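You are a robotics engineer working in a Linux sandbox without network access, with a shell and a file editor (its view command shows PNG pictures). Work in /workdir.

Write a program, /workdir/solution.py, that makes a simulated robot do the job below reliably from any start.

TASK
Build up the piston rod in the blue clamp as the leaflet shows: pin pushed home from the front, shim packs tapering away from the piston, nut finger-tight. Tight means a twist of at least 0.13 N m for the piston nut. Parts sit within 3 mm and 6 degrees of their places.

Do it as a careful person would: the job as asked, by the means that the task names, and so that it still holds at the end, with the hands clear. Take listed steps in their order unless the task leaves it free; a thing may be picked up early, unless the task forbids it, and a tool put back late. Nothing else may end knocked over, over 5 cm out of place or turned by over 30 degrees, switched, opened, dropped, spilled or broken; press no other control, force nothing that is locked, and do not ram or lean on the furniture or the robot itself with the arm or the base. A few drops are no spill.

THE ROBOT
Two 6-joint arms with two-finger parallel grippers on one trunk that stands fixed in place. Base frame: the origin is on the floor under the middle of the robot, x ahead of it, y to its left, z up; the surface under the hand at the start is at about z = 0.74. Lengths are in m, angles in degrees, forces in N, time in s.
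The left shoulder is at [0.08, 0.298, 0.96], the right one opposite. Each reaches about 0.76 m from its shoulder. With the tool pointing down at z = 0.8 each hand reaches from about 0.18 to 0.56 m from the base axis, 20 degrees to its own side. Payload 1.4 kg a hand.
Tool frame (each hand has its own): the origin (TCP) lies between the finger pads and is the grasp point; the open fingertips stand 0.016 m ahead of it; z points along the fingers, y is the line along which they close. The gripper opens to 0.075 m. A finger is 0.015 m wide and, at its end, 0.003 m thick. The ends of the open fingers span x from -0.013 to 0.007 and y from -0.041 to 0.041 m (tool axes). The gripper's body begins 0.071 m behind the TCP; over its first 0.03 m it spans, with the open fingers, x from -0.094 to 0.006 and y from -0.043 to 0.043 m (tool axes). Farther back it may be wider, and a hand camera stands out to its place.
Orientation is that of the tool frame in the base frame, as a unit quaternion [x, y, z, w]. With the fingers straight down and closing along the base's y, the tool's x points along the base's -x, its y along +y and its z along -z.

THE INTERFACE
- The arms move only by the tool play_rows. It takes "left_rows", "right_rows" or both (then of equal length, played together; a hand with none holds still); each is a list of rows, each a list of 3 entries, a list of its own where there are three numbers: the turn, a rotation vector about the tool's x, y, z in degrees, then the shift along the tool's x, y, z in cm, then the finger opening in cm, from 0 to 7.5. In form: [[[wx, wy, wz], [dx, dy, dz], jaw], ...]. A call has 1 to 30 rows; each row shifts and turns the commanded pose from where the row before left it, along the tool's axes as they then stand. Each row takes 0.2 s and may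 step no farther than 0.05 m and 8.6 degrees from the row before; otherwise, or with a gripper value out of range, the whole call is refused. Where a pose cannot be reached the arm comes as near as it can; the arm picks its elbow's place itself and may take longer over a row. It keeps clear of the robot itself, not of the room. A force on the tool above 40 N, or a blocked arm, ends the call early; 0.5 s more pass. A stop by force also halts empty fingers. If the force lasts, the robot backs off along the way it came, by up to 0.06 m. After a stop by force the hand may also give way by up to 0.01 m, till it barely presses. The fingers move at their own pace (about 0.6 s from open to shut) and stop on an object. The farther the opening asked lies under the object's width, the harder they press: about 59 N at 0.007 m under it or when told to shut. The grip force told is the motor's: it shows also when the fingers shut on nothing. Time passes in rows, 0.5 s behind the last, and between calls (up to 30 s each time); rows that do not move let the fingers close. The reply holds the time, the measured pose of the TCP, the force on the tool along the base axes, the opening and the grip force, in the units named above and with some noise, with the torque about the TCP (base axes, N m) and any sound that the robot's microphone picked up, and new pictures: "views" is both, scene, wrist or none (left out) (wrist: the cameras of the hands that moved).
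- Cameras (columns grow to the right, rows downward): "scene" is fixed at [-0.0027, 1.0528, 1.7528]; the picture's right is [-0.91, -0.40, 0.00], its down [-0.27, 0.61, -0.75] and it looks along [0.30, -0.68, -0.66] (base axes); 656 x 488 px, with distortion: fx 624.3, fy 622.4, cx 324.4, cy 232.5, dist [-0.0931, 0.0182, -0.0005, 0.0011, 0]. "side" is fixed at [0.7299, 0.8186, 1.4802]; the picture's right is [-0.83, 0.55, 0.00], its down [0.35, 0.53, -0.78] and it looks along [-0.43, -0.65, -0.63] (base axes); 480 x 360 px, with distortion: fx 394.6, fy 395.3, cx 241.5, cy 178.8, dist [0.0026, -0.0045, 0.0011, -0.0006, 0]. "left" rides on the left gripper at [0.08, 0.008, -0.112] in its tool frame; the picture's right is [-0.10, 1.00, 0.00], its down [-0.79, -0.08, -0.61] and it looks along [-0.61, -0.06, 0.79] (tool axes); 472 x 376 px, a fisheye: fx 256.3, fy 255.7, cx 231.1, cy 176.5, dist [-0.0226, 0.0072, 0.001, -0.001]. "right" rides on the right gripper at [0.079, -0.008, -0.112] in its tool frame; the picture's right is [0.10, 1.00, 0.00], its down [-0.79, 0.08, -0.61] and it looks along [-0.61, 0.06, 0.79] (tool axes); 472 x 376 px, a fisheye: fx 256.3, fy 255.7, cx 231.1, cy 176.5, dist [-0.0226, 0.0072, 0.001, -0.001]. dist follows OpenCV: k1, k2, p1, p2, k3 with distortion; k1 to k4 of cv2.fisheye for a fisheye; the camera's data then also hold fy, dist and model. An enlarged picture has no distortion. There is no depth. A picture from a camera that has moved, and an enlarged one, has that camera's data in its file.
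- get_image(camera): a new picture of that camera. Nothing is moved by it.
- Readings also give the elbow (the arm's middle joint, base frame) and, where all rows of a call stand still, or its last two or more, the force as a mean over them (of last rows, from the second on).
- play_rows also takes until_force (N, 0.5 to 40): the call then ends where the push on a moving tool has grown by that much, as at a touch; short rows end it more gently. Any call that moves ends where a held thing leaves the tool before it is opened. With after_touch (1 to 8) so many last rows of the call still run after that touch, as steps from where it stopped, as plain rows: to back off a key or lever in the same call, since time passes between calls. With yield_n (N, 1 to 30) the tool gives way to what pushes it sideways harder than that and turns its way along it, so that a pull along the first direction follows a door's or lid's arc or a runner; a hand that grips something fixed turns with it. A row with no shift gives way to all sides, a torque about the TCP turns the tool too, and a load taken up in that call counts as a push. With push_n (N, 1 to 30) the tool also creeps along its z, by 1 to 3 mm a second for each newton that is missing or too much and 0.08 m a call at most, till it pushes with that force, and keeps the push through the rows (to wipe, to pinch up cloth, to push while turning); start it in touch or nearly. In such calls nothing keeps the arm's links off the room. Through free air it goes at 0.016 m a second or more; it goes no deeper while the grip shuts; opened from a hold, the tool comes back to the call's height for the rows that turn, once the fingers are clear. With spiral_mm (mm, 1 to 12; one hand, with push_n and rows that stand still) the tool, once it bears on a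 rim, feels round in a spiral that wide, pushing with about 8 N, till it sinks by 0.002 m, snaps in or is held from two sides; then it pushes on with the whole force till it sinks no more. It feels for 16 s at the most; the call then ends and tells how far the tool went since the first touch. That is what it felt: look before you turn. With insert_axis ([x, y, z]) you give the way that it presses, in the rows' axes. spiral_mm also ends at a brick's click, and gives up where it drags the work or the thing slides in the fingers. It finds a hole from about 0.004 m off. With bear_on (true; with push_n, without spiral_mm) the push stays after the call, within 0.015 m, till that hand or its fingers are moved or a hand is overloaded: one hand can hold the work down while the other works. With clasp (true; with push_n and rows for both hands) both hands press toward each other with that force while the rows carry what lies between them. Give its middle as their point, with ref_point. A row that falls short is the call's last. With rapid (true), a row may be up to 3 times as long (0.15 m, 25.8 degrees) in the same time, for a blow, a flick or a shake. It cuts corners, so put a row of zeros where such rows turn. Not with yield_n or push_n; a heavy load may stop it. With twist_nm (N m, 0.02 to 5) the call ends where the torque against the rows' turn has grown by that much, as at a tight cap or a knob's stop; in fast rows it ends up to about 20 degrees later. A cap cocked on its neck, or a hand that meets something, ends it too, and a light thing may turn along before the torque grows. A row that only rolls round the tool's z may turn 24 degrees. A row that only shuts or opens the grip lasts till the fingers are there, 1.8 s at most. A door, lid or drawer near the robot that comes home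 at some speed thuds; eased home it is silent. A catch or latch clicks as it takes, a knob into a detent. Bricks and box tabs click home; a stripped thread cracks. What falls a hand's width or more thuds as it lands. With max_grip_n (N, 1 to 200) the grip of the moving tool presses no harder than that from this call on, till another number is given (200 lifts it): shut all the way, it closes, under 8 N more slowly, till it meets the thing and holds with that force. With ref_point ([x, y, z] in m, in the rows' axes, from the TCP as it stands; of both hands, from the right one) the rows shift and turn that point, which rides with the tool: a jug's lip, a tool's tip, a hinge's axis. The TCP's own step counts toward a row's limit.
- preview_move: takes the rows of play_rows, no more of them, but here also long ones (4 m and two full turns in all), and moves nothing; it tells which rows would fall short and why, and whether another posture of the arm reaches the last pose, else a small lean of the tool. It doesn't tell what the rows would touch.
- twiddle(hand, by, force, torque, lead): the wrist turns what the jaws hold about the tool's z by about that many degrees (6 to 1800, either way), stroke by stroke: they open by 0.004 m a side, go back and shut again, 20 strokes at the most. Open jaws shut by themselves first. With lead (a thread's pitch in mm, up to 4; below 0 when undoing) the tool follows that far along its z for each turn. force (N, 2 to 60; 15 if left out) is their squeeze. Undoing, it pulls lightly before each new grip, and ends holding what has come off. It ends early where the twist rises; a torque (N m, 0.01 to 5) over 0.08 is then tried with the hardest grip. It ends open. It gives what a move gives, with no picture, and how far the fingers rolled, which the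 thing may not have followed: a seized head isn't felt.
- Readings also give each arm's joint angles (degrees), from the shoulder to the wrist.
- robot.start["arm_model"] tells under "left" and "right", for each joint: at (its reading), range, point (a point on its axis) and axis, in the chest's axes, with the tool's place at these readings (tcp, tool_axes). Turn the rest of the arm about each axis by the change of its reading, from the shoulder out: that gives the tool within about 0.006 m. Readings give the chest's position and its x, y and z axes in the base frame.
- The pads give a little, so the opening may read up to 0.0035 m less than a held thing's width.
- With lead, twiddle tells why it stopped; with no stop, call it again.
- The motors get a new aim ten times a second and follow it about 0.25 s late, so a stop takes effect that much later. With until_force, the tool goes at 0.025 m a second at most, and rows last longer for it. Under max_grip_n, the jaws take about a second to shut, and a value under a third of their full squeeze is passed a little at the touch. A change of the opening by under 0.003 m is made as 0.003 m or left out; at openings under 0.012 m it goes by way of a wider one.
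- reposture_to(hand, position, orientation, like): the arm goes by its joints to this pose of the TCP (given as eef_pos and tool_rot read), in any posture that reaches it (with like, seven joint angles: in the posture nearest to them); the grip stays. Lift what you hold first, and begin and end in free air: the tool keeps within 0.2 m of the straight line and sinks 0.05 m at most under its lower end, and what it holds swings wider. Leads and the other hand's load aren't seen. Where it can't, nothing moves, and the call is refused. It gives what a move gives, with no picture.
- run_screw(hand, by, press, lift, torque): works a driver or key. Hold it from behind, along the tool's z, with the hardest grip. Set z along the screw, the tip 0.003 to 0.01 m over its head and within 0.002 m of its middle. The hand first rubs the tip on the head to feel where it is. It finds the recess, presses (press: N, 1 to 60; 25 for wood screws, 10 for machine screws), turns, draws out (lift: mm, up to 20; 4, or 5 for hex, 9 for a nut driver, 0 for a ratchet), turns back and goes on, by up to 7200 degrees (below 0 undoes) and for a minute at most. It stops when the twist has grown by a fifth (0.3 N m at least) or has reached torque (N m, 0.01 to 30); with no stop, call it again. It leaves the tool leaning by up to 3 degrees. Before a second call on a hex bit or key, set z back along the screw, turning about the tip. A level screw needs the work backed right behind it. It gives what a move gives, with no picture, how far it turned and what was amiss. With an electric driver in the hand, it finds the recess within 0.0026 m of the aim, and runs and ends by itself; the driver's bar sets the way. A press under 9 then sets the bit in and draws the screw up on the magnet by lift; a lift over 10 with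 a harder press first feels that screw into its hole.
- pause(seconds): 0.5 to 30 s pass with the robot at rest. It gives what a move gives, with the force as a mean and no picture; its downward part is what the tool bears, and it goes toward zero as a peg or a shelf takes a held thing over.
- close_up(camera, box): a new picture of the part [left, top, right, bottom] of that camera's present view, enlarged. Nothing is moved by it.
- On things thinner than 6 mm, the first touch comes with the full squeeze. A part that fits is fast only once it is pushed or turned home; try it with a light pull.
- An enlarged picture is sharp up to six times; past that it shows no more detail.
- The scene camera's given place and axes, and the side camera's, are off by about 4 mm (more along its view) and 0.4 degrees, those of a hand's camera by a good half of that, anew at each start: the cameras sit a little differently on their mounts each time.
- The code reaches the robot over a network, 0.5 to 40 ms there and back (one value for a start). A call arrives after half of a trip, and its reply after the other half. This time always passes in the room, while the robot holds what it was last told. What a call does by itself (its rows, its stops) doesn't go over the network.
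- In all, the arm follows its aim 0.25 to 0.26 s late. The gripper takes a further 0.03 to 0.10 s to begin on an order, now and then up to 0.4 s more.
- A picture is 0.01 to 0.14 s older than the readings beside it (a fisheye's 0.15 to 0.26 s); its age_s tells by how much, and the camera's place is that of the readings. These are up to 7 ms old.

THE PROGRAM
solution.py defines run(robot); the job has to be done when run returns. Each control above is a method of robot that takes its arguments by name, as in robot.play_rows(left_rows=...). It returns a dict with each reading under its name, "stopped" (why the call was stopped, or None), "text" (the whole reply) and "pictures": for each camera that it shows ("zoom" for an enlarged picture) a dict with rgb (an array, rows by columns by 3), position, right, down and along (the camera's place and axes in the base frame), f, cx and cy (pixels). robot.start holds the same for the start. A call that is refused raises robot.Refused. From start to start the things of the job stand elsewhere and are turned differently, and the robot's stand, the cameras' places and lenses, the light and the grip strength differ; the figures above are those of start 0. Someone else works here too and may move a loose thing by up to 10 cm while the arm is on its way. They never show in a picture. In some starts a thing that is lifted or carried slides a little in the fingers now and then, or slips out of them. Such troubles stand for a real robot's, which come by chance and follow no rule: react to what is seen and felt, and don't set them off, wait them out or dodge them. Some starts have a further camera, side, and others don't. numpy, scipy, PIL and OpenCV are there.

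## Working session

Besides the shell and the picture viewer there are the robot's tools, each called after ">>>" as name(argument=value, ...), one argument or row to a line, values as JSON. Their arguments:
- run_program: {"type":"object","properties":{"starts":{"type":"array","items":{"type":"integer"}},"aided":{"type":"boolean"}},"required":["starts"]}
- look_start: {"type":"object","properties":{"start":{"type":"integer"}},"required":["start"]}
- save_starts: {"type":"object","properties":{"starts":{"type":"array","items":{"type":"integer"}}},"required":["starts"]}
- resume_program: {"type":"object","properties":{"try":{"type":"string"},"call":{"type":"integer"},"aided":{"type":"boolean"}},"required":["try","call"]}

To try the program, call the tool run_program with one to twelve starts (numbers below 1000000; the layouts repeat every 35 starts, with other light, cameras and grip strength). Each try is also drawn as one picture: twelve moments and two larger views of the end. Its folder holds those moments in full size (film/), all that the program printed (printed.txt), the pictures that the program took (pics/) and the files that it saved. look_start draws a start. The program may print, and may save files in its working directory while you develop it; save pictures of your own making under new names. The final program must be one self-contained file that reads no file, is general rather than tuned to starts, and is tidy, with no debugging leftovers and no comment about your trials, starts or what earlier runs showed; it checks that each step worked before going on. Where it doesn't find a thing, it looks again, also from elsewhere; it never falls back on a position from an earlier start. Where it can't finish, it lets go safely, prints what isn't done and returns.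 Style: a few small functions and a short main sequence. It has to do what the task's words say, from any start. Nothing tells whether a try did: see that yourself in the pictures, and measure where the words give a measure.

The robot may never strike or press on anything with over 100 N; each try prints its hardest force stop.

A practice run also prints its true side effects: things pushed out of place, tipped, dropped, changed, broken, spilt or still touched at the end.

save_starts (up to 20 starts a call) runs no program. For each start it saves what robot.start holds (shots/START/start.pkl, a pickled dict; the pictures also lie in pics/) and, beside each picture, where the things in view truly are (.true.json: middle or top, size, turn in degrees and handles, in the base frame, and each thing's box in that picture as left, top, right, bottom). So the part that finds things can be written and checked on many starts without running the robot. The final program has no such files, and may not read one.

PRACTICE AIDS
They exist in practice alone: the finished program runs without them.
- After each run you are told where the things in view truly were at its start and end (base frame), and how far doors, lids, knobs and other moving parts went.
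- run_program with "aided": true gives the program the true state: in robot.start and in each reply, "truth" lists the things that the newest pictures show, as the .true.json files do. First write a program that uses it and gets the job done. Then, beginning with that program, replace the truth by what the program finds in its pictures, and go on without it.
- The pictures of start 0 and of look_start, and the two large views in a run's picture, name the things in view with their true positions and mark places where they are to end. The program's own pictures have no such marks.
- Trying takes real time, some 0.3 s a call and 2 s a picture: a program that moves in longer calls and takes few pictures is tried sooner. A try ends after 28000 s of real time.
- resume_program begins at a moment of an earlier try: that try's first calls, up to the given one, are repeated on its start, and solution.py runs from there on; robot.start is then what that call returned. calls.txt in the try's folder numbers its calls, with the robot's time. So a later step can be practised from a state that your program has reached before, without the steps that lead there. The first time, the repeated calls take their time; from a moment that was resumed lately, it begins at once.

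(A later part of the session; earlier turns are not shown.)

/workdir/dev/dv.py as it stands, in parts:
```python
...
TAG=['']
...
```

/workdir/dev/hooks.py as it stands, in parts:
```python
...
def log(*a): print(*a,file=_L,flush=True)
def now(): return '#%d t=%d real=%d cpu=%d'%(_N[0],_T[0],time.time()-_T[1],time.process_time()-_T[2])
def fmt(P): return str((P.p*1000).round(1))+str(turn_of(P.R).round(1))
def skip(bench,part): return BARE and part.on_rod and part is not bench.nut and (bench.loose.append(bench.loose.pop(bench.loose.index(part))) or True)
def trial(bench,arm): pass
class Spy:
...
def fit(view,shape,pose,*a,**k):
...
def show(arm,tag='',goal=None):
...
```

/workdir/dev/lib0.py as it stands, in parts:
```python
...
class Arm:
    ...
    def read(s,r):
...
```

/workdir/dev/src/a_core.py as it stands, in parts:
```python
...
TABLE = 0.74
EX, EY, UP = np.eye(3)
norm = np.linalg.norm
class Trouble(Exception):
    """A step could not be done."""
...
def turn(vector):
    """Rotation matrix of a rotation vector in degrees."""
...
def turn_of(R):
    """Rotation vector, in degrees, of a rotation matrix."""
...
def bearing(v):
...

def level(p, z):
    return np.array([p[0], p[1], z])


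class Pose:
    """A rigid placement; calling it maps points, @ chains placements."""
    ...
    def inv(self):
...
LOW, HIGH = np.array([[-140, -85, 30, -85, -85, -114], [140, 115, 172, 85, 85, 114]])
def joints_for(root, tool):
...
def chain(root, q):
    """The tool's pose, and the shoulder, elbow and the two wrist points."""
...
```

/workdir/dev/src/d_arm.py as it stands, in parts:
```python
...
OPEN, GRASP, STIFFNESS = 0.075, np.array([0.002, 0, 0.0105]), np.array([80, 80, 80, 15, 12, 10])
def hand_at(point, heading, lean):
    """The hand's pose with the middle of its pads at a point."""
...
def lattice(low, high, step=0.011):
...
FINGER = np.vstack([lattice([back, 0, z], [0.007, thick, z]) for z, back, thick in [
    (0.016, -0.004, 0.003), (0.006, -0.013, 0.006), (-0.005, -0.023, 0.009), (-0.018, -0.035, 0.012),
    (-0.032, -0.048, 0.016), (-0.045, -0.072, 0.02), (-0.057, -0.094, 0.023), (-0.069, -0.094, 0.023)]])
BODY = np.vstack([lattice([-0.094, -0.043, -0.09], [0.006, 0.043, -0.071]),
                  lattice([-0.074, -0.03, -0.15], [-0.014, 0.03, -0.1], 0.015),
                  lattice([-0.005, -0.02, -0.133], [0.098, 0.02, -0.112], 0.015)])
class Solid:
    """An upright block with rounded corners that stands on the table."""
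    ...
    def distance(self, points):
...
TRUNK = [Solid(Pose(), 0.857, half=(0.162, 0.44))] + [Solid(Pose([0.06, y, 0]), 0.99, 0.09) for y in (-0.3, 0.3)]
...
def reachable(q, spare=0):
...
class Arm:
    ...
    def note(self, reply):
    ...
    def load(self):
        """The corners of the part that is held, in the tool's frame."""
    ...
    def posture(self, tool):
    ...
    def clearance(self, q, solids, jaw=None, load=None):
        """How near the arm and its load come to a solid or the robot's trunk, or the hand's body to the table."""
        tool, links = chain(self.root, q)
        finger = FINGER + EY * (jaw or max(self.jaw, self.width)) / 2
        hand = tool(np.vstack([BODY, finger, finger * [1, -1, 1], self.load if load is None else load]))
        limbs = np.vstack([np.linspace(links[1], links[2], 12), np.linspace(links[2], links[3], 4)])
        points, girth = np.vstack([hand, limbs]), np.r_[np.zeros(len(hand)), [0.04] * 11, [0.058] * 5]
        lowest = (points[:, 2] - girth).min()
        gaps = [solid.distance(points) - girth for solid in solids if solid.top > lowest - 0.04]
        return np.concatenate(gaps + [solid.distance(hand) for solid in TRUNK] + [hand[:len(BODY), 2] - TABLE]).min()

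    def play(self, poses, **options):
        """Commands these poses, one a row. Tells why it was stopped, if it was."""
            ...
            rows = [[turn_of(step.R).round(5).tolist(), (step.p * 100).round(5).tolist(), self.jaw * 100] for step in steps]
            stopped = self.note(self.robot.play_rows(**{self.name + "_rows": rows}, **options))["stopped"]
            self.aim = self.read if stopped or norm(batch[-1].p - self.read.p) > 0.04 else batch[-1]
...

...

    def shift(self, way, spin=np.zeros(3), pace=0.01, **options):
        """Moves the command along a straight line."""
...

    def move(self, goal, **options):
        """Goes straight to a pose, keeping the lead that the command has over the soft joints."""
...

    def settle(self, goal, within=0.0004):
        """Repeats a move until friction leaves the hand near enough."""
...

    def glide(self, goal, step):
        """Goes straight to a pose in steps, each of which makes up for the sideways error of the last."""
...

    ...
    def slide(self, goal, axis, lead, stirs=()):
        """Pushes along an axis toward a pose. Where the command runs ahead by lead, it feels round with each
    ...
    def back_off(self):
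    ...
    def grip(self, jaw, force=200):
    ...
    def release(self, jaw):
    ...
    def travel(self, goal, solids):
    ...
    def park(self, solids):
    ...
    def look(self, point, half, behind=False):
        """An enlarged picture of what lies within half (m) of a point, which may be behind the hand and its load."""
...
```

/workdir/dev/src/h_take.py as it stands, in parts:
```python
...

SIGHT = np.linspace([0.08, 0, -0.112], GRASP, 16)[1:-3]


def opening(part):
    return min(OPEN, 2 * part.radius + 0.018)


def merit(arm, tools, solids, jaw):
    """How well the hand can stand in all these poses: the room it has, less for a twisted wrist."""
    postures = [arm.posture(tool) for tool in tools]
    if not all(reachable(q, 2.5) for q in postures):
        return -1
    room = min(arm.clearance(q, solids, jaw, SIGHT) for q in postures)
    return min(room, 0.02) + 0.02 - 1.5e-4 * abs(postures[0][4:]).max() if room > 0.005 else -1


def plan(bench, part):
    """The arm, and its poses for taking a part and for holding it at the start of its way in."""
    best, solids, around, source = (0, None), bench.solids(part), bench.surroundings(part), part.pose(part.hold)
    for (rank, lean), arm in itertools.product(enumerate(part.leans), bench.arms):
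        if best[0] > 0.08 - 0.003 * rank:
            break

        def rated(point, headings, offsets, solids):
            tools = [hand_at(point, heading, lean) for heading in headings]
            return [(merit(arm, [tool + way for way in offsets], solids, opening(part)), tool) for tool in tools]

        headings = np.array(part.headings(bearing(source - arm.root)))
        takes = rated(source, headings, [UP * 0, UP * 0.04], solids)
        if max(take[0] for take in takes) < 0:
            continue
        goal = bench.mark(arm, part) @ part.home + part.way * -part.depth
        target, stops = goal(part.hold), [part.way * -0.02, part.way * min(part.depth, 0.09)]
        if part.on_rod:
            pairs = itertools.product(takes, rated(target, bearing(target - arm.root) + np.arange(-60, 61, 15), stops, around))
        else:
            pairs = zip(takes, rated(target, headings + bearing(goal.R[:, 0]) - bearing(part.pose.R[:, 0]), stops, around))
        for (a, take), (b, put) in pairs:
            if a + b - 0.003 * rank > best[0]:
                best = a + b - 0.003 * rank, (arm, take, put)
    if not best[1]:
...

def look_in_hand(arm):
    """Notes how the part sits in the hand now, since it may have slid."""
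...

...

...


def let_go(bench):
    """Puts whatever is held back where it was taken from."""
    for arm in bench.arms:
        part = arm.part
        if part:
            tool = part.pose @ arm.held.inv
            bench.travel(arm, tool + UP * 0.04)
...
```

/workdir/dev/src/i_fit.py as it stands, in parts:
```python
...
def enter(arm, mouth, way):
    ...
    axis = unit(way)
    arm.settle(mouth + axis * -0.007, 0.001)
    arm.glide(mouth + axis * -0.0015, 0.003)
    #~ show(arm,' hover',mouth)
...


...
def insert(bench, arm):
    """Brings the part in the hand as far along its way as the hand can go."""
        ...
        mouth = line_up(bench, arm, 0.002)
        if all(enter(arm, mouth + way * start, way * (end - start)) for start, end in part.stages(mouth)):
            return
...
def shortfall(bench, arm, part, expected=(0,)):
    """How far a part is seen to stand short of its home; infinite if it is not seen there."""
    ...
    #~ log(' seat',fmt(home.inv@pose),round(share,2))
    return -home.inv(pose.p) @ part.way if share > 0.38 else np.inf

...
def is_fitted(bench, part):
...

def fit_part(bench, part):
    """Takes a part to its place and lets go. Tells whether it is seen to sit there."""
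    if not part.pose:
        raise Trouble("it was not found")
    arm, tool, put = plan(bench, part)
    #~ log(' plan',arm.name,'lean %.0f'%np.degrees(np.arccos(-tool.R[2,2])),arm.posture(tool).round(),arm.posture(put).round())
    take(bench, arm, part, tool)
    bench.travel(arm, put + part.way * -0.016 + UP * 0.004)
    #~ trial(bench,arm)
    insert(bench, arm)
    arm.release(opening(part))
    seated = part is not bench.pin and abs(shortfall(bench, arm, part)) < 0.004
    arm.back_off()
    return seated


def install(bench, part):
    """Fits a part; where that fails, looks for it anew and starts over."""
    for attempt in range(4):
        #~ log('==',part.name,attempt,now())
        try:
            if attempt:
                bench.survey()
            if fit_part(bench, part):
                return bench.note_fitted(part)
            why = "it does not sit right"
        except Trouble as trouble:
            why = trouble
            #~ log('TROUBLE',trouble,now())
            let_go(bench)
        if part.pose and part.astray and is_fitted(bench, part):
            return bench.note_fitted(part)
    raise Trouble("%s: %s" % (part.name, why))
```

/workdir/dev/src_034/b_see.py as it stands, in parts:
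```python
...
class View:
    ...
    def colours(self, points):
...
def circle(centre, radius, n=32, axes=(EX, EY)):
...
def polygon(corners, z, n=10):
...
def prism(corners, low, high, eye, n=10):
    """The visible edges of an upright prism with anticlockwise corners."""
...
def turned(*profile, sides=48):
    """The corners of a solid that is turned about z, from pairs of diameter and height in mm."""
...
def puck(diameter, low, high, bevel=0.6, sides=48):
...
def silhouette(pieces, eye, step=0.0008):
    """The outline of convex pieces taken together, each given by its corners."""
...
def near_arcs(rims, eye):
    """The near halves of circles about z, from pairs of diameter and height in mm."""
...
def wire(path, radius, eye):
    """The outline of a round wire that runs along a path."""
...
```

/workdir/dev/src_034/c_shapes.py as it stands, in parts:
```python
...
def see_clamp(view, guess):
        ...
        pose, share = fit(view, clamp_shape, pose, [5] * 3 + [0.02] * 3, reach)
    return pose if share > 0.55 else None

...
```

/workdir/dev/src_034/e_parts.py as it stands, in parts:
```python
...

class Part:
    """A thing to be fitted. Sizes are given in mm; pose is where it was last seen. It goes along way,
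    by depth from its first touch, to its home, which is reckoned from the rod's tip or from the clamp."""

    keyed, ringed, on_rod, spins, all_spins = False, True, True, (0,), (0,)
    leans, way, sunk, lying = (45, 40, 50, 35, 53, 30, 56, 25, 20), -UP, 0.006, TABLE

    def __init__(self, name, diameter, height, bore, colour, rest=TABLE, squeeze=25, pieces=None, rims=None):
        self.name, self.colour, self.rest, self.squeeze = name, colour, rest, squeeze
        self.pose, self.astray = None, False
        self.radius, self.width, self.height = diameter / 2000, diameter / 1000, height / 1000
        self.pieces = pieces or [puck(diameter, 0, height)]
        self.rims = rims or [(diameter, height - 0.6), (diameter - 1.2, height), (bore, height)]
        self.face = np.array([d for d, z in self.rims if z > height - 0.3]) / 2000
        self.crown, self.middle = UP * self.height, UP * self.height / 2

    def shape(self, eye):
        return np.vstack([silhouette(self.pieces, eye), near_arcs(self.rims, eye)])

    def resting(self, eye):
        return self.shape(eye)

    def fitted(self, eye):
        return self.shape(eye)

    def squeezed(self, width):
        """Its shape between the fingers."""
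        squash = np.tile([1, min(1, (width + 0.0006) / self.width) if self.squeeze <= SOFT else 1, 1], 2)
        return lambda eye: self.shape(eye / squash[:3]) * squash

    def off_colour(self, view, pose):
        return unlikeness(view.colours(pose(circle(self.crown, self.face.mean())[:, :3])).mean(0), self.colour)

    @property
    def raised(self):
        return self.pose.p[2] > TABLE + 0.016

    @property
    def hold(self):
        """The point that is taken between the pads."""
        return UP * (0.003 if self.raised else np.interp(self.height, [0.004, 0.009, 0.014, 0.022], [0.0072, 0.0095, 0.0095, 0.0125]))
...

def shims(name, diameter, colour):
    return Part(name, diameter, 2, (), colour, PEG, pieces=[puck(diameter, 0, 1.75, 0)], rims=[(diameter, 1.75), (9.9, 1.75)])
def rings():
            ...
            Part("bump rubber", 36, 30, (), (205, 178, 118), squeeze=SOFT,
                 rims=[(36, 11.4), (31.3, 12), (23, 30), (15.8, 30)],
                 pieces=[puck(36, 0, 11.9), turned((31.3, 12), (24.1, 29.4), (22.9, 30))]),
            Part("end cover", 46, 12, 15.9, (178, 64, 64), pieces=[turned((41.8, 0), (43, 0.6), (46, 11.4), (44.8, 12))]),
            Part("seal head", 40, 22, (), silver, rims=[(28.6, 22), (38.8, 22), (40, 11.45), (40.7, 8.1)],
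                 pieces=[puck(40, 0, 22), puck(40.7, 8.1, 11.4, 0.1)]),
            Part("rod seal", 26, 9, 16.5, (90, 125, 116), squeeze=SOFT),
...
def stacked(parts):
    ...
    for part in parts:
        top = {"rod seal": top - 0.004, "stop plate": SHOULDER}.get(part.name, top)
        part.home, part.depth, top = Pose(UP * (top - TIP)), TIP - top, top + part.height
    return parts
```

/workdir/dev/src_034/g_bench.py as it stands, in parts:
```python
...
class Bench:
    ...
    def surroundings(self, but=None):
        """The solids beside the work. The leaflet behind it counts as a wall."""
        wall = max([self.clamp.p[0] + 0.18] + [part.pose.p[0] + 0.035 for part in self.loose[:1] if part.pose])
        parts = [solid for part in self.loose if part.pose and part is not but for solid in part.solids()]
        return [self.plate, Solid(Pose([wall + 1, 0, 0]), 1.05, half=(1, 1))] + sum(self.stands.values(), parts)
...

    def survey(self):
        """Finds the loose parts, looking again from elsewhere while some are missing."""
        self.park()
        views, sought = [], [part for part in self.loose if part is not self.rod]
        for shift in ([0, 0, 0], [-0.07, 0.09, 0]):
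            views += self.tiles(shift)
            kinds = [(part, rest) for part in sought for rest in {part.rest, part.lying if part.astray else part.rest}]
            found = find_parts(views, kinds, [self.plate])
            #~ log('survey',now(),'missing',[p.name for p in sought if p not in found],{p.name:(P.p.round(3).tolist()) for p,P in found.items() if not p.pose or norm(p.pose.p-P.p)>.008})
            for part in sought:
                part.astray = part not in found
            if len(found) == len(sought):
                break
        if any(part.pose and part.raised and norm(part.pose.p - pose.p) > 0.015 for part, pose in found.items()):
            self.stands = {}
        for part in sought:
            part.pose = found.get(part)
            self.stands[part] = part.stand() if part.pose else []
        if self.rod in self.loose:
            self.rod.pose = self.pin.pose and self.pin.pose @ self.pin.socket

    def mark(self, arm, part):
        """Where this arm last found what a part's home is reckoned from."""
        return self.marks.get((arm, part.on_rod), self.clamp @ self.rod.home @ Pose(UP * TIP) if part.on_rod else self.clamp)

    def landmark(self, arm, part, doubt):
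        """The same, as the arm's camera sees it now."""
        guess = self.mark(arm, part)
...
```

View /workdir/tmp/a.jpg

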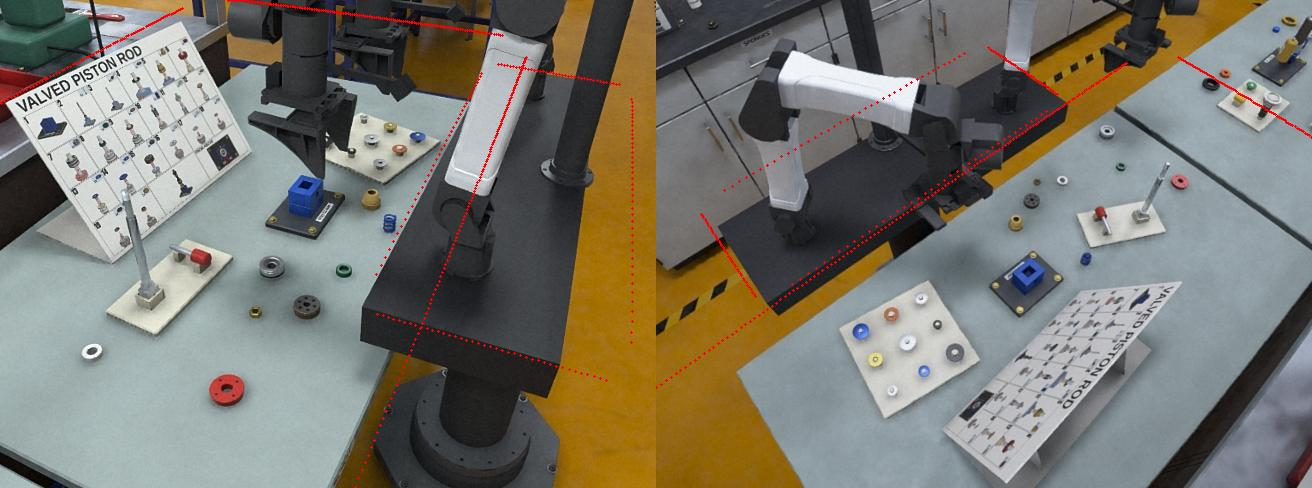

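```bash
cd /workdir/dev; python3 - <<'E'
def sub(p,*pairs):
    s=open('src/'+p).read()
    for a,b in pairs:
        if isinstance(a,tuple):
            i=s.index(a[0]);j=s.index(a[1],i) if a[1] else len(s);s=s[:i]+b+s[j:]
        else:
            assert s.count(a)==1,(p,a,s.count(a));s=s.replace(a,b)
    open('src/'+p,'w').write(s)
open('ed.py','w').write('''def sub(p,*pairs):
    s=open('/workdir/dev/src/'+p).read()
    for a,b in pairs:
        if isinstance(a,tuple):
            i=s.index(a[0]);j=s.index(a[1],i) if a[1] else len(s);s=s[:i]+b+s[j:]
        else:
            assert s.count(a)==1,(p,a,s.count(a));s=s.replace(a,b)
    open('/workdir/dev/src/'+p,'w').write(s)
''')
sub('a_core.py',('def level(p, z):','''def angle_gap(a, b):
    return abs((a - b + 180) % 360 - 180)


def elevation(v):
    return np.degrees(np.arctan2(v[2], norm(v[:2])))


def level(p, z):'''))
sub('d_arm.py',
(('        tool, links = chain(self.root, q)\n        finger','    def play('),'''        tool, links = chain(self.root, q)
        finger = FINGER + EY * (jaw or max(self.jaw, self.width)) / 2
        hand = np.vstack([BODY, finger, finger * [1, -1, 1], self.load if load is None else load])
        limbs = np.vstack([np.linspace(links[1], links[2], 12), np.linspace(links[2], links[3], 4)])
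        points, girth = np.vstack([tool(hand), limbs]), np.r_[np.zeros(len(hand)), [0.04] * 11, [0.058] * 5]
        lowest, as_read = (points[:, 2] - girth).min(), chain(self.nominal, q - self.offsets)[0](hand)
        gaps = [solid.distance(points) - girth for solid in solids if solid.top > lowest - 0.04]
        return np.concatenate(gaps + [solid.distance(as_read) for solid in TRUNK] + [points[:len(BODY), 2] - TABLE]).min()

'''),
(('            stopped = self.note(self.robot.play_rows','    def shift('),'''            reply = self.note(self.robot.play_rows(**{self.name + "_rows": rows}, **options))
            self.aim = self.read if reply["stopped"] or "out of reach" in reply["text"] else batch[-1]
            if reply["stopped"]:
                return reply["stopped"]

    def follow(self, path):
        """Goes through a list of postures, keeping the lead that makes up for the weight of a load."""
        sag = UP * np.clip(self.aim.p[2] - self.read.p[2], 0, 0.03 * bool(self.part))
        poses, last = [], joints_for(self.nominal, self.aim + -sag)
        for q in np.clip(np.array(path) - self.offsets, LOW, HIGH):
            if abs(q - last).max() > 0.01:
                fine = [chain(self.nominal, a)[0] for a in np.linspace(last, q, 9)]
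                steps = [a.inv @ b for a, b in zip(fine, fine[1:])]
                count = 8 * max(max(norm(step.p) / 0.046, norm(turn_of(step.R)) / 7.5) for step in steps)
                poses += [chain(self.nominal, a)[0] + sag for a in np.linspace(last, q, int(count) + 2)[1:]]
                last = q
        return self.play(poses)

'''),
(('    def settle(','    def glide('),'''    def settle(self, goal, within):
        """Repeats a move until friction leaves the hand near enough. Tells whether nothing kept it away."""
        lead = self.aim.p - self.read.p
        for _ in range(8):
            stopped = self.move(goal)
            miss, strain = norm((self.tool.p - goal.p) * [1, 1, 0.5]), self.aim.p - self.read.p - lead
            if not stopped and norm(strain) > 0.025 and miss > 0.004:
                self.shift(-strain)
                break
            if stopped or miss < within:
                break
        return miss < within + 0.003

'''))
sub('e_parts.py',
(('class Part:','def shims('),'''class Part:
    """A thing to be fitted. Sizes are given in mm; pose is where it was last seen, and astray tells that it may
    have fallen. It goes along way, by depth from its first touch, to its home, which is reckoned from the rod's
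    tip or from the clamp. It can rest with its axis at the given tilts."""

    ringed, on_rod, spins, all_spins, symmetries = True, True, (0,), (0,), None
    leans, way, axis, sunk = (45, 40, 50, 35, 53, 30, 56, 25, 20), -UP, UP, 0.006

    def __init__(self, name, diameter, height, bore, colour, rest=TABLE, squeeze=25, pieces=None, rims=None, under=None):
        self.name, self.colour, self.rest, self.squeeze = name, colour, rest, squeeze
        self.pose, self.astray, self.on_stand, self.delivered, self.recess = None, False, rest > TABLE, False, 0
        self.radius, self.width, self.height = diameter / 2000, diameter / 1000, height / 1000
        self.pieces = pieces or [puck(diameter, 0, height)]
        self.rims = rims or [(diameter, height - 0.6), (diameter - 1.2, height), (bore, height)]
        self.sided, self.under = bool(under), under or [(d, height - z) for d, z in self.rims]
        self.face = np.array([d for d, z in self.rims if z > height - 0.3]) / 2000
        self.crown, self.middle, self.core = UP * self.height, UP * self.height / 2, UP * min(self.height / 2, 0.0125)
        self.tilts = (0, 90, 180)[:1 + (height > 3.5) + self.sided]

    def shape(self, eye):
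        return np.vstack([silhouette(self.pieces, eye), near_arcs(self.rims if eye[2] > 0 else self.under, eye)])

    def resting(self, eye):
        return self.shape(eye)

    def fitted(self, eye):
        outline = self.shape(eye)
        return outline[outline[:, 2] > self.recess - 0.0002]

    def squeezed(self, width):
        """Its shape between the fingers."""
        squash = np.tile([1, min(1, (width + 0.0006) / self.width) if self.squeeze <= SOFT else 1, 1], 2)
        return lambda eye: self.shape(eye / squash[:3]) * squash

    def off_colour(self, view, pose):
        return unlikeness(view.colours(pose(circle(self.crown, self.face.mean())[:, :3])).mean(0), self.colour)

    def corners(self, pose=None):
        return (pose or self.pose)(np.vstack(self.pieces))

    def laid(self, spot, R):
        """Its pose when it rests, turned by R, with its middle over a spot."""
        return Pose(level(spot - R @ self.middle, spot[2] - self.corners(Pose(R=R))[:, 2].min()), R)

    @property
    def erect(self):
        return abs(elevation(self.pose.R @ self.axis)) > 82

    @property
    def ready(self):
        """Whether it lies so that it can go straight to its place."""
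        return elevation(self.pose.R[:, 2]) > 82

    @property
    def thin(self):
        """Whether the fingertips have to touch what it lies on."""
        return not self.on_stand and np.ptp(self.corners()[:, 2]) < 0.0075

    @property
    def hold(self):
        """The point that is taken between the pads."""
        core = self.pose(self.core)
        return level(core, max(core[2], self.corners()[:, 2].min() + (0.003 if self.on_stand else 0.0095)))

    def headings(self, outward):
        """The headings at which the fingers close across it."""
        return outward + np.arange(-130, 131, 10) if self.erect else bearing(self.pose.R @ self.axis) + np.array([0, 180])

    def awkwardness(self, axis, outward):
        """How much is left to do when it is set down with its axis so."""
        if not self.sided:
            return 90 - abs(elevation(axis))
        return min(90 - elevation(axis), 40 + abs(elevation(axis)) + angle_gap(bearing(-axis), outward) / 8)

    def stages(self, tool, held):
        """The stretches of its way, each from an edge on which it may catch, as far as the hand can go along."""
        c, s, hold = -tool.R[2, 2], -tool.R[2, 0], held.inv(GRASP)[2]
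        room = min((0.0815 - 0.005 * s) / c, 0.096 * s + 0.0815 * c - 0.004) - 0.009 + hold
        end = min(self.depth - max(0.0115 - hold, 0.003), room)
        return [(0, 0.008), (TIP - SHOULDER, end)] if end > TIP - SHOULDER else [(0, end)]

    def solid(self):
        corners = self.corners()
        middle = (corners.min(0) + corners.max(0)) / 2
        return Solid(Pose(middle), corners[:, 2].max(), norm((corners - middle)[:, :2], axis=1).max())

    def stand(self):
        """What it is kept on."""
        return [Solid(self.pose, PEG + 0.005, 0.01), Solid(self.pose, TABLE + 0.008, 0.056)]


class Spring(Part):
    spins = all_spins = range(0, 360, 30)
    turns = np.linspace(-2.35, 2.35, 140)
    path = np.c_[9.76 * np.cos(2 * np.pi * turns), 9.76 * np.sin(2 * np.pi * turns),
                 np.interp(turns, [-2.35, -1.47, 1.47, 2.35], [1.3, 2.85, 27.15, 28.7])] / 1000

    def shape(self, eye):
        return wire(self.path, 0.00174, eye)


class Nut(Part):
    spins, all_spins = range(-20, 31, 10), range(0, 60, 10)
    home, depth, seat = Pose(UP * -0.005), 0.005, Pose(UP * -0.012)

    def __init__(self):
        super().__init__("nut", 19.6, 9, (), (160, 140, 72), pieces=[puck(19.6, 0, 9, 0.9, 6)], rims=[(17, 9), (10, 9)])
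        self.width = 0.017

    def shape(self, eye):
        if eye[2] < self.middle[2]:
            return self.shape(eye * [1, 1, -1] + self.crown) * [1, 1, -1, 1, 1, -1] + np.r_[self.crown, 0, 0, 0]
        corners = circle(np.zeros(3), 0.001, 6)[:, :2]
        flanks = prism(9.8 * corners, 0.00085, 0.00815, eye, 9)
        flanks = flanks[(flanks[:, 2] < 0.008) | (flanks[:, :2] @ eye[:2] > 0)]
        return np.vstack([flanks, polygon(8.83 * corners, 0.009, 8), polygon(6.08 * corners, 0.009, 5)])

    def headings(self, outward):
        return bearing(self.pose.R[:, 0]) + np.arange(-150, 151, 60) if self.erect else super().headings(outward)

    def stages(self, tool, held):
        return [(0, self.depth)]


class Rod(Part):
    ringed, on_rod, spins, symmetries, sunk = False, False, (-6, -3, 0, 3, 6), (0, 180), 0.02
    home, depth, ready, thin = Pose(UP * (BLOCK[2] - POCKET_DEPTH)), POCKET_DEPTH, True, False
    shape = staticmethod(eye_shape)

    def __init__(self):
        pieces = [turned(*[(20 if z < 40 else 14, z) for z in range(0, 205, 12)], sides=8)]
        super().__init__("rod", 14, 204, 0, (175, 185, 202), TABLE + 0.01, squeeze=200, pieces=pieces)
        self.middle, self.core = UP * 0.025, UP * 0.066

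    @property
    def leans(self):
        return (57, 55, 60) if self.erect else (-33, -30, -27)

    def resting(self, eye):
        return stand_shape(eye) if self.on_stand else eye_shape(eye)

    def fitted(self, eye):
        outline = eye_shape(eye)
        return outline[outline[:, 2] > POCKET_DEPTH + 0.001]

    def off_colour(self, view, pose):
        return 0

    def awkwardness(self, axis, outward):
        return 3 * abs(elevation(axis)) + abs(angle_gap(bearing(axis), outward) - 95) / 4

    def stages(self, tool, held):
        return [(0, self.depth + 0.001)]

    def stand(self):
        return []


class Pin(Part):
    ringed, on_rod, spins, all_spins, symmetries = False, False, (-6, -3, 0, 3, 6), range(-180, 180, 8), (0,)
    leans, way, axis = (38, 42, 22, 19), EX, EX
    home, depth, socket = Pose([-BLOCK[0], 0, PIN_HEIGHT]), PIN_LENGTH, Pose([0.009, 0.1, -0.022])
    shape = staticmethod(pin_shape)

    def __init__(self):
        super().__init__("pin", 22, 22, 0, (175, 55, 55), TABLE + 0.032, squeeze=200, pieces=PIN, rims=[(1, 22), (16, 22)])
        self.crown, self.middle, self.core = np.array([-0.015, 0, 0.009]), EX * 0.005, np.array([-0.023, 0, 0.003])

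    @property
    def ready(self):
        return abs(elevation(self.pose.R[:, 0])) < 15

    def fitted(self, eye):
        outline = pin_shape(eye)
        return outline[outline[:, 0] < 0]

    def awkwardness(self, axis, outward):
        return 2 * abs(elevation(axis)) + angle_gap(bearing(axis), outward) / 4

    def stages(self, tool, held):
        return [(0, min(self.depth + 0.001, 0.081 - (tool.R @ [-0.096, 0, -0.0815])[0]))]

    def stand(self):
        return [Solid(self.pose @ Pose([0.009, 0.05, 0]), TABLE + 0.011, half=(0.05, 0.1)),
                Solid(self.pose @ self.socket, TABLE + 0.028, half=(0.015, 0.017)),
                Solid(self.pose @ Pose(EX * 0.005), TABLE + 0.026, half=(0.022, 0.012))]


'''),
('''rims=[(36, 11.4), (31.3, 12), (23, 30), (15.8, 30)],''','''rims=[(36, 11.4), (31.3, 12), (23, 30), (15.8, 30)], under=[(34.8, 0), (15.8, 0)],'''),
('''(178, 64, 64), pieces=[turned((41.8, 0)''','''(178, 64, 64), under=[(41.8, 0), (15.9, 0)],
                 pieces=[turned((41.8, 0)'''),
('''                 pieces=[puck(40, 0, 22),''','''                 under=[(15.9, 0), (38.8, 0), (40, 11.45), (40.7, 8.1)], pieces=[puck(40, 0, 22),'''),
('''        top = {"rod seal": top - 0.004, "stop plate": SHOULDER}.get(part.name, top)
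''','''        part.recess = 0.004 * (part.name == "rod seal")
        top = SHOULDER if part.name == "stop plate" else top - part.recess
'''))
sub('g_bench.py',
('parts = [solid for part in self.loose if part.pose and part is not but for solid in part.solids()]','parts = [part.solid() for part in self.loose if part.pose and part is not but]'),
('[part.pose.p[0] + 0.035 for part in self.loose[:1] if part.pose]','[part.pose.p[0] + 0.045 for part in self.loose[:1] if part.pose]'),
(('    def survey(','    def mark('),'''    def survey(self):
        """Finds the loose parts, looking again from elsewhere while some are missing."""
        self.park()
        views, sought = [], [part for part in self.loose if part is not self.rod]
        for shift in ([0, 0, 0], [-0.07, 0.09, 0]):
            views += self.tiles(shift)
            found = find_parts(views, [(part, part.rest) for part in sought], [self.plate])
            #~ log('survey',now(),'missing',[p.name for p in sought if p not in found],{p.name:(P.p.round(3).tolist()) for p,P in found.items() if p.pose and norm(p.pose.p-P.p)>.008})
            if len(found) == len(sought):
                break
        for part in sought:
            part.pose = found.get(part)
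            if part.pose:
                part.pose.p[2] = part.rest
            if part.pose and part.on_stand:
                self.stands[part] = part.stand()
        if self.rod in self.loose:
            self.rod.pose = self.pin.pose and self.pin.pose @ self.pin.socket

    def free_spot(self, arm, part):
        """A roomy place on the table, handy for an arm, at which to set a part down."""
        spots = lattice([0.3, -0.4, TABLE], [0.5, 0.55, TABLE], 0.02)
        room = np.min([solid.distance(spots) for solid in self.solids(part)], 0)
        handy = abs(norm((spots - arm.root)[:, :2], axis=1) - 0.36) + 0.2 * norm(spots - part.pose.p, axis=1)
        return spots[np.argmax(np.minimum(room, 0.08 + part.height / 2) - 0.3 * handy)]

'''))
sub('h_take.py',
(('SIGHT = ','def look_in_hand'),'''SIGHT = np.linspace([0.08, 0, -0.112], GRASP, 16)[1:-3]
LEANS = (-35, -25, -15, 0, 15, 30, 45, 55)


def opening(part):
    return min(OPEN, 2 * part.radius + (0.012 if part.astray else 0.018))


def merit(arm, tools, solids, jaw, least=0.005):
    """How well the hand can stand in all these poses: the room it has, less for a twisted wrist."""
    postures = [arm.posture(tool) for tool in tools]
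    if not all(reachable(q, 2.5) for q in postures):
        return -np.inf
    room = min(arm.clearance(q, solids, jaw, SIGHT) for q in postures)
    return min(room, 0.02) + 0.02 - 1.5e-4 * abs(postures[0][4:]).max() if room > least else -np.inf


def grips(bench, arm, part, lean, least=0.005):
    """The hand's poses for taking a part at a lean, with their merits."""
    hold, floor = part.hold, part.corners()[:, 2].min()
    solids = [solid for solid in bench.solids(part) if solid.top > floor + 0.005]
    tools = [hand_at(hold, heading, lean) for heading in part.headings(bearing(hold - arm.root))]
    rated = [(merit(arm, [tool, tool + UP * 0.04], solids, opening(part), least), tool) for tool in tools]
    return [pair for pair in rated if pair[0] > 0]


def plan_fit(bench, part):
    """The arm, and its poses for taking a part and for holding it at the start of its way in; or None."""
    best, around, stops = (0, None), bench.surroundings(part), [part.way * -0.02, part.way * min(part.depth, 0.09)]
    for (rank, lean), arm in itertools.product(enumerate(part.leans if part.ready else ()), bench.arms):
        if best[0] > 0.08 - 0.003 * rank:
            break
        goal, takes = bench.mark(arm, part) @ part.home + part.way * -part.depth, grips(bench, arm, part, lean)
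        if part.on_rod:
            target = goal.p + UP * (part.hold - part.pose.p)[2]
            pairs = [(take, hand_at(target, bearing(target - arm.root) + aside, lean))
                     for take in sorted(takes, key=lambda take: take[0])[-1:] for aside in range(-60, 61, 15)]
        else:
            pairs = [(take, goal @ Pose(R=turn(UP * spin)) @ part.pose.inv @ take[1]) for take in takes for spin in part.symmetries]
        for (ease, take), put in pairs:
            score = ease + merit(arm, [put + way for way in stops], around, opening(part)) - 0.003 * rank
            if score > best[0] and elevation(put.R[:, 0]) < 0:
                best = score, (arm, take, put)
    return best[1]


def plan_move(bench, part):
    """The arm, and its poses for taking a part and for setting it down where it is easier to fit."""
    options = []
    for arm in bench.arms:
        spot = bench.free_spot(arm, part)
        outward, axis = bearing(spot - arm.root), part.pose.R @ part.axis
        puts = [hand_at(spot + UP * 0.012, outward + aside, lean) for aside in range(-120, 121, 15) for lean in LEANS]
        puts = [(merit(arm, [put, put + UP * 0.04], bench.solids(part), opening(part)), put) for put in puts]
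        takes = [take for lean in LEANS for take in grips(bench, arm, part, lean, 0.001)]
        options += [(500 * (a + b) - part.awkwardness(put.R @ take.R.T @ axis, outward), arm, take, put, spot)
                    for a, take in takes for b, put in puts if b > 0]
    if not options:
        raise Trouble("it lies out of reach")
    _, arm, take, put, spot = max(options, key=lambda option: option[0])
    return arm, take, part.laid(spot, put.R @ take.R.T @ part.pose.R) @ part.pose.inv @ take


def sight(arm, part, doubt):
    """Looks whether a part lies where it is thought to, and notes its exact pose."""
    #~ TAG[0]=part.name.replace(' ','')+'_sight'
    view = arm.look(part.pose(part.middle), max(part.radius, 0.02) + 3 * doubt + 0.003)
    spread = [5, 5, 8] + [doubt] * 3 if part.astray else [0.7, 0.7, 8, doubt, doubt, min(doubt, 0.003)]
    pose, share = locate(view, part.resting, part.pose, spread, part.spins)
    #~ log(' sight',fmt(part.pose.inv@pose),round(share,2),'col %.1f'%part.off_colour(view,pose))
    if share > 0.5:
        part.pose = pose
    return share > 0.5


def take(bench, arm, part, tool):
    """Takes a part and lifts it, with the hand leaning and heading about as in tool."""
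    def over_part():
        turns = (part.headings(heading) - heading + 180) % 360 - 180
        aside = min(turns, key=abs)
        R = turn(UP * aside * (abs(aside) < 35)) @ tool.R
        return Pose(part.hold - R @ GRASP, R)

    heading, arm.jaw = bearing(tool.R[:, 1]) - 90, opening(part)
    if len(part.spins) == 1 and part.ready:
        part.pose = part.pose @ Pose(R=turn(UP * (heading - bearing(part.pose.R[:, 0]))))
    back = level(tool.R[:, 2], 0) * -0.035 if part is bench.rod and part.erect else UP * 0.04
    bench.travel(arm, tool + back)
    if not sight(arm, part, 0.006):
        raise Trouble("it is no longer where it was")
    arm.settle(over_part() + back / 3, 0.002)
    for trim in UP * [[0], [-0.002], [0.002]]:
        arm.settle(over_part() + trim, 0.001)
        sight(arm, part, 0.0012)
        arm.settle(over_part() + trim, 0.0007)
        if part.thin:
            arm.slide(over_part() + UP * -0.012, -UP, 0.004)
        arm.grip(0, part.squeeze)
        #~ show(arm,' grip',over_part())
        if 0.75 * part.width < arm.width < part.width + 0.0035:
            break
        arm.grip(opening(part))
    else:
        arm.move(arm.tool + back)
        raise Trouble("the grip missed it")
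    held = arm.tool.inv @ part.pose
    arm.part, arm.held = part, held + EY * -held(part.core)[1]
    arm.glide(arm.tool + UP * part.sunk, 0.005)
    arm.shift(UP * 0.03)


def set_down(bench, arm, tool):
    """Lowers what is held to where it lies when the hand is at tool, and lets go."""
    part = arm.part
    bench.travel(arm, tool + UP * 0.04)
    arm.settle(tool + UP * (part.sunk + 0.004), 0.001)
    arm.slide(tool + UP * -0.004, -UP, 0.004, (0.003, 0.005) * part.on_stand)
    #~ show(arm,' down',tool)
    arm.release(opening(part))
    arm.shift(UP * 0.04) if part is not bench.rod else arm.back_off()


def fetch(bench, part):
    """Takes a part so that it can be fitted, setting it down elsewhere first where that is needed.
    Gives the arm and its pose at the start of the part's way in."""
    for _ in range(4):
        direct = plan_fit(bench, part)
        arm, tool, put = direct or plan_move(bench, part)
        #~ log(' plan' if direct else ' move',arm.name,'lean %.0f %.0f'%(-elevation(tool.R[:,0]),-elevation(put.R[:,0])),arm.posture(tool).round(),arm.posture(put).round(),tool.p,put.p)
        take(bench, arm, part, tool)
        if direct:
            return arm, put
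        landing = put @ arm.held
        part.on_stand, part.astray = False, True
        part.pose = part.laid(level(landing(part.middle), TABLE), landing.R)
        set_down(bench, arm, part.pose @ arm.held.inv)
        part.pose = part.laid(level(landing(part.middle), TABLE), toppled(part, landing.R))
    raise Trouble("it could not be brought to hand")


def toppled(part, R):
    """How a part comes to rest that is let go when turned by R."""
    axis = R @ part.axis
    rise = 90 * np.round(elevation(axis) / 90) if part.sided or not part.on_rod else 90
    return turn(UP * bearing(axis)) @ turn(EY * (elevation(part.axis) - rise))


'''),
(('def let_go(',None),'''def let_go(bench):
    """Puts whatever is held back where it was taken from."""
    for arm in bench.arms:
        if arm.part:
            set_down(bench, arm, arm.part.pose @ arm.held.inv)
'''))
sub('i_fit.py',
('''    arm.settle(mouth + axis * -0.007, 0.001)
''','''    if not arm.settle(mouth + axis * -0.007, 0.001):
        return False
'''),
('part.stages(mouth)','part.stages(mouth, arm.held)'),
('share > 0.38','share > 0.55'),
(('def fit_part(',None),'''def fit_part(bench, part):
    """Takes a part to its place and lets go. Tells whether it is seen to sit there."""
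    if not part.pose:
        raise Trouble("it was not found")
    arm, put = fetch(bench, part)
    #~ trial(bench,arm,put)
    bench.travel(arm, put + part.way * -0.016 + UP * 0.004)
    part.delivered = True
    insert(bench, arm)
    arm.release(opening(part))
    seated = part is not bench.pin and abs(shortfall(bench, arm, part)) < 0.004
    arm.back_off()
    return seated


def install(bench, part):
    """Fits a part; where that fails, looks for it anew and starts over."""
    for attempt in range(5):
        #~ log('==',part.name,attempt,now())
        try:
            if attempt:
                bench.survey()
            if fit_part(bench, part):
                return bench.note_fitted(part)
            why = "it does not sit right"
        except Trouble as trouble:
            why = trouble
            #~ log('TROUBLE',trouble,now())
            let_go(bench)
        if part.delivered and is_fitted(bench, part):
            return bench.note_fitted(part)
    raise Trouble("%s: %s" % (part.name, why))


'''))
E
sed -i 's/def trial(bench,arm): pass/def trial(bench,arm,put): pass/' hooks.py
cat > feas.py <<'E'
from t_tiles import *
import json
C=json.load(open('clamps.json'))
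class R: pass
def layout(s,shift=np.zeros(3)):
    r=R();r.start=start(s);b=Bench(r);P=places(s);P['nut washer']=P['small black washer']
    P['rod']=P['pin']@Pin.socket
    b.loose.remove(b.nut);b.clamp=b.clamp+shift
    for p in b.loose:
        p.pose=P[p.name]+shift
        if p.on_stand:b.stands[p]=p.stand()
    return b
ln=lambda t:round(-elevation(t.R[:,0]))
def steps(b,p):
    o=''
    for k in range(4):
        d=plan_fit(b,p)
        if d:return o+d[0].name[0]+('%d'%ln(d[2]) if ln(d[2])!=45 else '')
        try:a,tk,put=plan_move(b,p)
        except Trouble:return o+'%s:NONE(%.2f,%.2f)'%(p.name,*p.pose.p[:2])
        o+='[%s %s%d>%d]'%(p.name if not k else '',a.name[0],ln(tk),ln(put));L=put@tk.inv@p.pose;p.on_stand=False;p.pose=p.laid(level(L(p.middle),TABLE),toppled(p,L.R))
    return o+'LOOP'
if __name__=='__main__':
  for s in map(int,sys.argv[1:]):
    b=layout(s,np.array([-.008,0,0]));out=[];t=time.time()
    for p in list(b.loose):
        out.append(steps(b,p));b.note_fitted(p)
    print(s,b.clamp.p[:2],' '.join(out),'t %.0f'%(time.time()-t),flush=True)
E
python3 feas.py 2 6 13 14 15 & python3 feas.py 16 18 20 33 12; wait
```

```text
2 [0.518 0.133] l57 l38 l l [end cover l55>45]l l l l l l l50 l l l l l r50 l t 5
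16 [0.515 0.088] l57 l38 r [bump rubber r55>45]l l l l l r spring collar:NONE(0.78,0.35) r r r l r l r r t 6
18 [0.419 0.028] l57 l19 l r l l l l l r l l l r l l r l t 5
6 [0.38  0.031] l57 l19 l l r l l l r [spring collar l-35>-35]l r r l r l l r l t 9
13 [0.425 0.079] l57 l22 r l r [seal head l-25>-25]l r l r r r r l r l l r l t 7
14 [0.512 0.043] l57 l38 l l l l l l l50 l r r l l l l r l t 3
15 [0.371 0.082] l57 l19 l r r l r l r l l l l r53 l l l l t 5
20 [0.365 0.079] l57 [pin l45>45][ l-15>-15][ l-15>-15][ l-15>-15]LOOP l [bump rubber l-25>-25]l r l [rod seal r-25>-25]r l l l l l l l l l r l t 21
33 [ 0.467 -0.014] l57 l38 r l l l l l r l r r r r r l r r t 3
12 [ 0.422 -0.017] l57 l19 r l r r r r r r r r r r r l r l t 3
```

```bash
cd /workdir/dev; python3 - <<'E'
from feas import *
b=layout(20,np.array([-.008,0,0]));b.note_fitted(b.rod);p=b.pin
for arm in b.arms:
  for lean in (22,19,15,10):
    G=grips(b,arm,p,lean);goal=b.mark(arm,p)@p.home+p.way*-p.depth
    for e,t in G:
        put=goal@p.pose.inv@t
        for w in (-.02,.048):
            q=arm.posture(put+EX*w);print(arm.name,lean,round(e,3),w,q.round(),round(arm.clearance(q,[],opening(p),SIGHT),4),[(k,round(arm.clearance(q,[s],opening(p),SIGHT),4),s.pose.p.round(2)) for k,s in enumerate(b.surroundings(p)) if arm.clearance(q,[s],opening(p),SIGHT)<.008])
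E
```

```text
left 22 0.033 -0.02 [-53.  13. 135.  18.  17. -51.] -0.0005 [(0, np.float64(-0.0005), array([0.36, 0.08, 0.74])), (1, np.float64(-0.0005), array([1.54, 0.  , 0.  ])), (2, np.float64(-0.0005), array([ 0.46, -0.15,  0.76])), (3, np.float64(-0.0005), array([0.2 , 0.3 , 0.76])), (4, np.float64(-0.0005), array([0.25, 0.03, 0.75])), (5, np.float64(-0.0005), array([0.3 , 0.41, 0.75])), (6, np.float64(-0.0005), array([ 0.19, -0.04,  0.74])), (7, np.float64(-0.0005), array([ 0.3 , -0.17,  0.76])), (8, np.float64(-0.0005), array([0.43, 0.47, 0.76])), (9, np.float64(-0.0005), array([0.22, 0.4 , 0.74])), (10, np.float64(-0.0005), array([ 0.34, -0.26,  0.76])), (11, np.float64(-0.0005), array([ 0.44, -0.22,  0.76])), (12, np.float64(-0.0005), array([ 0.28, -0.23,  0.76])), (13, np.float64(-0.0005), array([0.35, 0.25, 0.75])), (14, np.float64(-0.0005), array([ 0.37, -0.19,  0.76])), (15, np.float64(-0.0005), array([ 0.33, -0.1 ,  0.76])), (16, np.float64(-0.0005), array([ 0.41, -0.29,  0.76])), (17, np.float64(-0.0005), array([ 0.4 , -0.13,  0.76])), (18, np.float64(-0.0005), array([0.49, 0.33, 0.77])), (19, np.float64(-0.0005), array([0.49, 0.38, 0.75])), (20, np.float64(-0.0005), array([0.49, 0.28, 0.77])), (21, np.float64(-0.0005), array([ 0.46, -0.15,  0.76])), (22, np.float64(-0.0005), array([ 0.46, -0.15,  0.76])), (23, np.float64(-0.0005), array([ 0.3 , -0.17,  0.76])), (24, np.float64(-0.0005), array([ 0.3 , -0.17,  0.76])), (25, np.float64(-0.0005), array([ 0.34, -0.26,  0.76])), (26, np.float64(-0.0005), array([ 0.34, -0.26,  0.76])), (27, np.float64(-0.0005), array([ 0.44, -0.22,  0.76])), (28, np.float64(-0.0005), array([ 0.44, -0.22,  0.76])), (29, np.float64(-0.0005), array([ 0.28, -0.23,  0.76])), (30, np.float64(-0.0005), array([ 0.28, -0.23,  0.76])), (31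, np.float64(-0.0005), array([ 0.37, -0.19,  0.76])), (32, np.float64(-0.0005), array([ 0.37, -0.19,  0.76])), (33, np.float64(-0.0005), array([ 0.33, -0.1 ,  0.76])), (34, np.float64(-0.0005), array([ 0.33, -0.1 ,  0.76])), (35, np.float64(-0.0005), array([ 0.41, -0.29,  0.76])), (36, np.float64(-0.0005), array([ 0.41, -0.29,  0.76])), (37, np.float64(-0.0005), array([ 0.4 , -0.13,  0.76])), (38, np.float64(-0.0005), array([ 0.4 , -0.13,  0.76]))]
left 22 0.033 0.048 [-43.  21. 124.  19.  15. -41.] 0.0194 []
left 19 0.028 -0.02 [-51.  14. 133.  21.  15. -50.] 0.0043 [(0, np.float64(0.0043), array([0.36, 0.08, 0.74])), (1, np.float64(0.0043), array([1.54, 0.  , 0.  ])), (2, np.float64(0.0043), array([ 0.46, -0.15,  0.76])), (3, np.float64(0.0043), array([0.2 , 0.3 , 0.76])), (4, np.float64(0.0043), array([0.25, 0.03, 0.75])), (5, np.float64(0.0043), array([0.3 , 0.41, 0.75])), (6, np.float64(0.0043), array([ 0.19, -0.04,  0.74])), (7, np.float64(0.0043), array([ 0.3 , -0.17,  0.76])), (8, np.float64(0.0043), array([0.43, 0.47, 0.76])), (9, np.float64(0.0043), array([0.22, 0.4 , 0.74])), (10, np.float64(0.0043), array([ 0.34, -0.26,  0.76])), (11, np.float64(0.0043), array([ 0.44, -0.22,  0.76])), (12, np.float64(0.0043), array([ 0.28, -0.23,  0.76])), (13, np.float64(0.0043), array([0.35, 0.25, 0.75])), (14, np.float64(0.0043), array([ 0.37, -0.19,  0.76])), (15, np.float64(0.0043), array([ 0.33, -0.1 ,  0.76])), (16, np.float64(0.0043), array([ 0.41, -0.29,  0.76])), (17, np.float64(0.0043), array([ 0.4 , -0.13,  0.76])), (18, np.float64(0.0043), array([0.49, 0.33, 0.77])), (19, np.float64(0.0043), array([0.49, 0.38, 0.75])), (20, np.float64(0.0043), array([0.49, 0.28, 0.77])), (21, np.float64(0.0043), array([ 0.46, -0.15,  0.76])), (22, np.float64(0.0043), array([ 0.46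, -0.15,  0.76])), (23, np.float64(0.0043), array([ 0.3 , -0.17,  0.76])), (24, np.float64(0.0043), array([ 0.3 , -0.17,  0.76])), (25, np.float64(0.0043), array([ 0.34, -0.26,  0.76])), (26, np.float64(0.0043), array([ 0.34, -0.26,  0.76])), (27, np.float64(0.0043), array([ 0.44, -0.22,  0.76])), (28, np.float64(0.0043), array([ 0.44, -0.22,  0.76])), (29, np.float64(0.0043), array([ 0.28, -0.23,  0.76])), (30, np.float64(0.0043), array([ 0.28, -0.23,  0.76])), (31, np.float64(0.0043), array([ 0.37, -0.19,  0.76])), (32, np.float64(0.0043), array([ 0.37, -0.19,  0.76])), (33, np.float64(0.0043), array([ 0.33, -0.1 ,  0.76])), (34, np.float64(0.0043), array([ 0.33, -0.1 ,  0.76])), (35, np.float64(0.0043), array([ 0.41, -0.29,  0.76])), (36, np.float64(0.0043), array([ 0.41, -0.29,  0.76])), (37, np.float64(0.0043), array([ 0.4 , -0.13,  0.76])), (38, np.float64(0.0043), array([ 0.4 , -0.13,  0.76]))]
left 19 0.028 0.048 [-42.  22. 122.  22.  13. -40.] 0.0265 []
```

```bash
cd /workdir/dev; python3 - <<'E'
from ed import *
sub('e_parts.py',('(38, 42, 22, 19), EX','(38, 42, 22, 19, 17), EX'))
sub('h_take.py',('around, opening(part)) - 0.003 * rank','around, opening(part), 0.002) - 0.003 * rank'))
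from truth import *
for t in truth(0)[:2]:print(t)
print([ (t['name'],t['size']) for t in truth(0)])
E
grep -l truth *.py; grep -n "truth" x9.py x10.py x8.py | head -5; grep -i -m3 "small.*shim\|nut" ../runs/022_start0/log.txt | cut -c1-400
```

```text
{'name': 'eyed piston rod', 'centre': [0.516, 0.453, 0.852], 'size': [0.024, 0.02, 0.204], 'yaw': -101.0, 'tilt': 0, 'foot_top_z': [0.75, 0.954], 'box': [335, 164, 402, 269]}
{'name': 'clamp pin', 'centre': [0.497, 0.355, 0.772], 'size': [0.022, 0.078, 0.022], 'yaw': -101.0, 'tilt': 0, 'foot_top_z': [0.761, 0.783], 'box': [285, 142, 307, 187]}
[('eyed piston rod', [0.024, 0.02, 0.204]), ('clamp pin', [0.022, 0.078, 0.022]), ('bump washer', [0.038, 0.038, 0.003]), ('bump rubber', [0.036, 0.036, 0.03]), ('end cover', [0.046, 0.046, 0.012]), ('seal head', [0.04, 0.04, 0.022]), ('rod seal', [0.026, 0.026, 0.009]), ('seal keeper', [0.032, 0.032, 0.003]), ('top-out spring', [0.023, 0.023, 0.03]), ('spring collar', [0.028, 0.028, 0.009]), ('stop plate', [0.03, 0.03, 0.004]), ('small shim pack', [0.023, 0.023, 0.002]), ('large shim pack', [0.035, 0.035, 0.002]), ('banded piston', [0.04, 0.04, 0.014]), ('large shim pack', [0.035, 0.035, 0.002]), ('medium shim pack', [0.028, 0.028, 0.002])]
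fitc.py
hooks.py
kin.py
lay.py
lib0.py
ortho.py
t_tiles.py
truth.py
x3.py
xb.py
xc.py
{'name': 'small shim pack', 'centre': [0.57, -0.222, 0.763], 'size': [0.021, 0.021, 0.002], 'yaw': -54.0, 'tilt': 0, 'foot_top_z': [0.762, 0.764]}
small silver shims [ 0.5776 -0.2169  0.762 ] [ 0.5728 -0.2176  0.7865] [ 0.566  -0.2227  0.7801]
{'name': 'small shim pack', 'centre': [0.57, -0.222, 0.763], 'size': [0.021, 0.021, 0.002], 'yaw': -54.0, 'tilt': 0, 'foot_top_z': [0.762, 0.764]}
```

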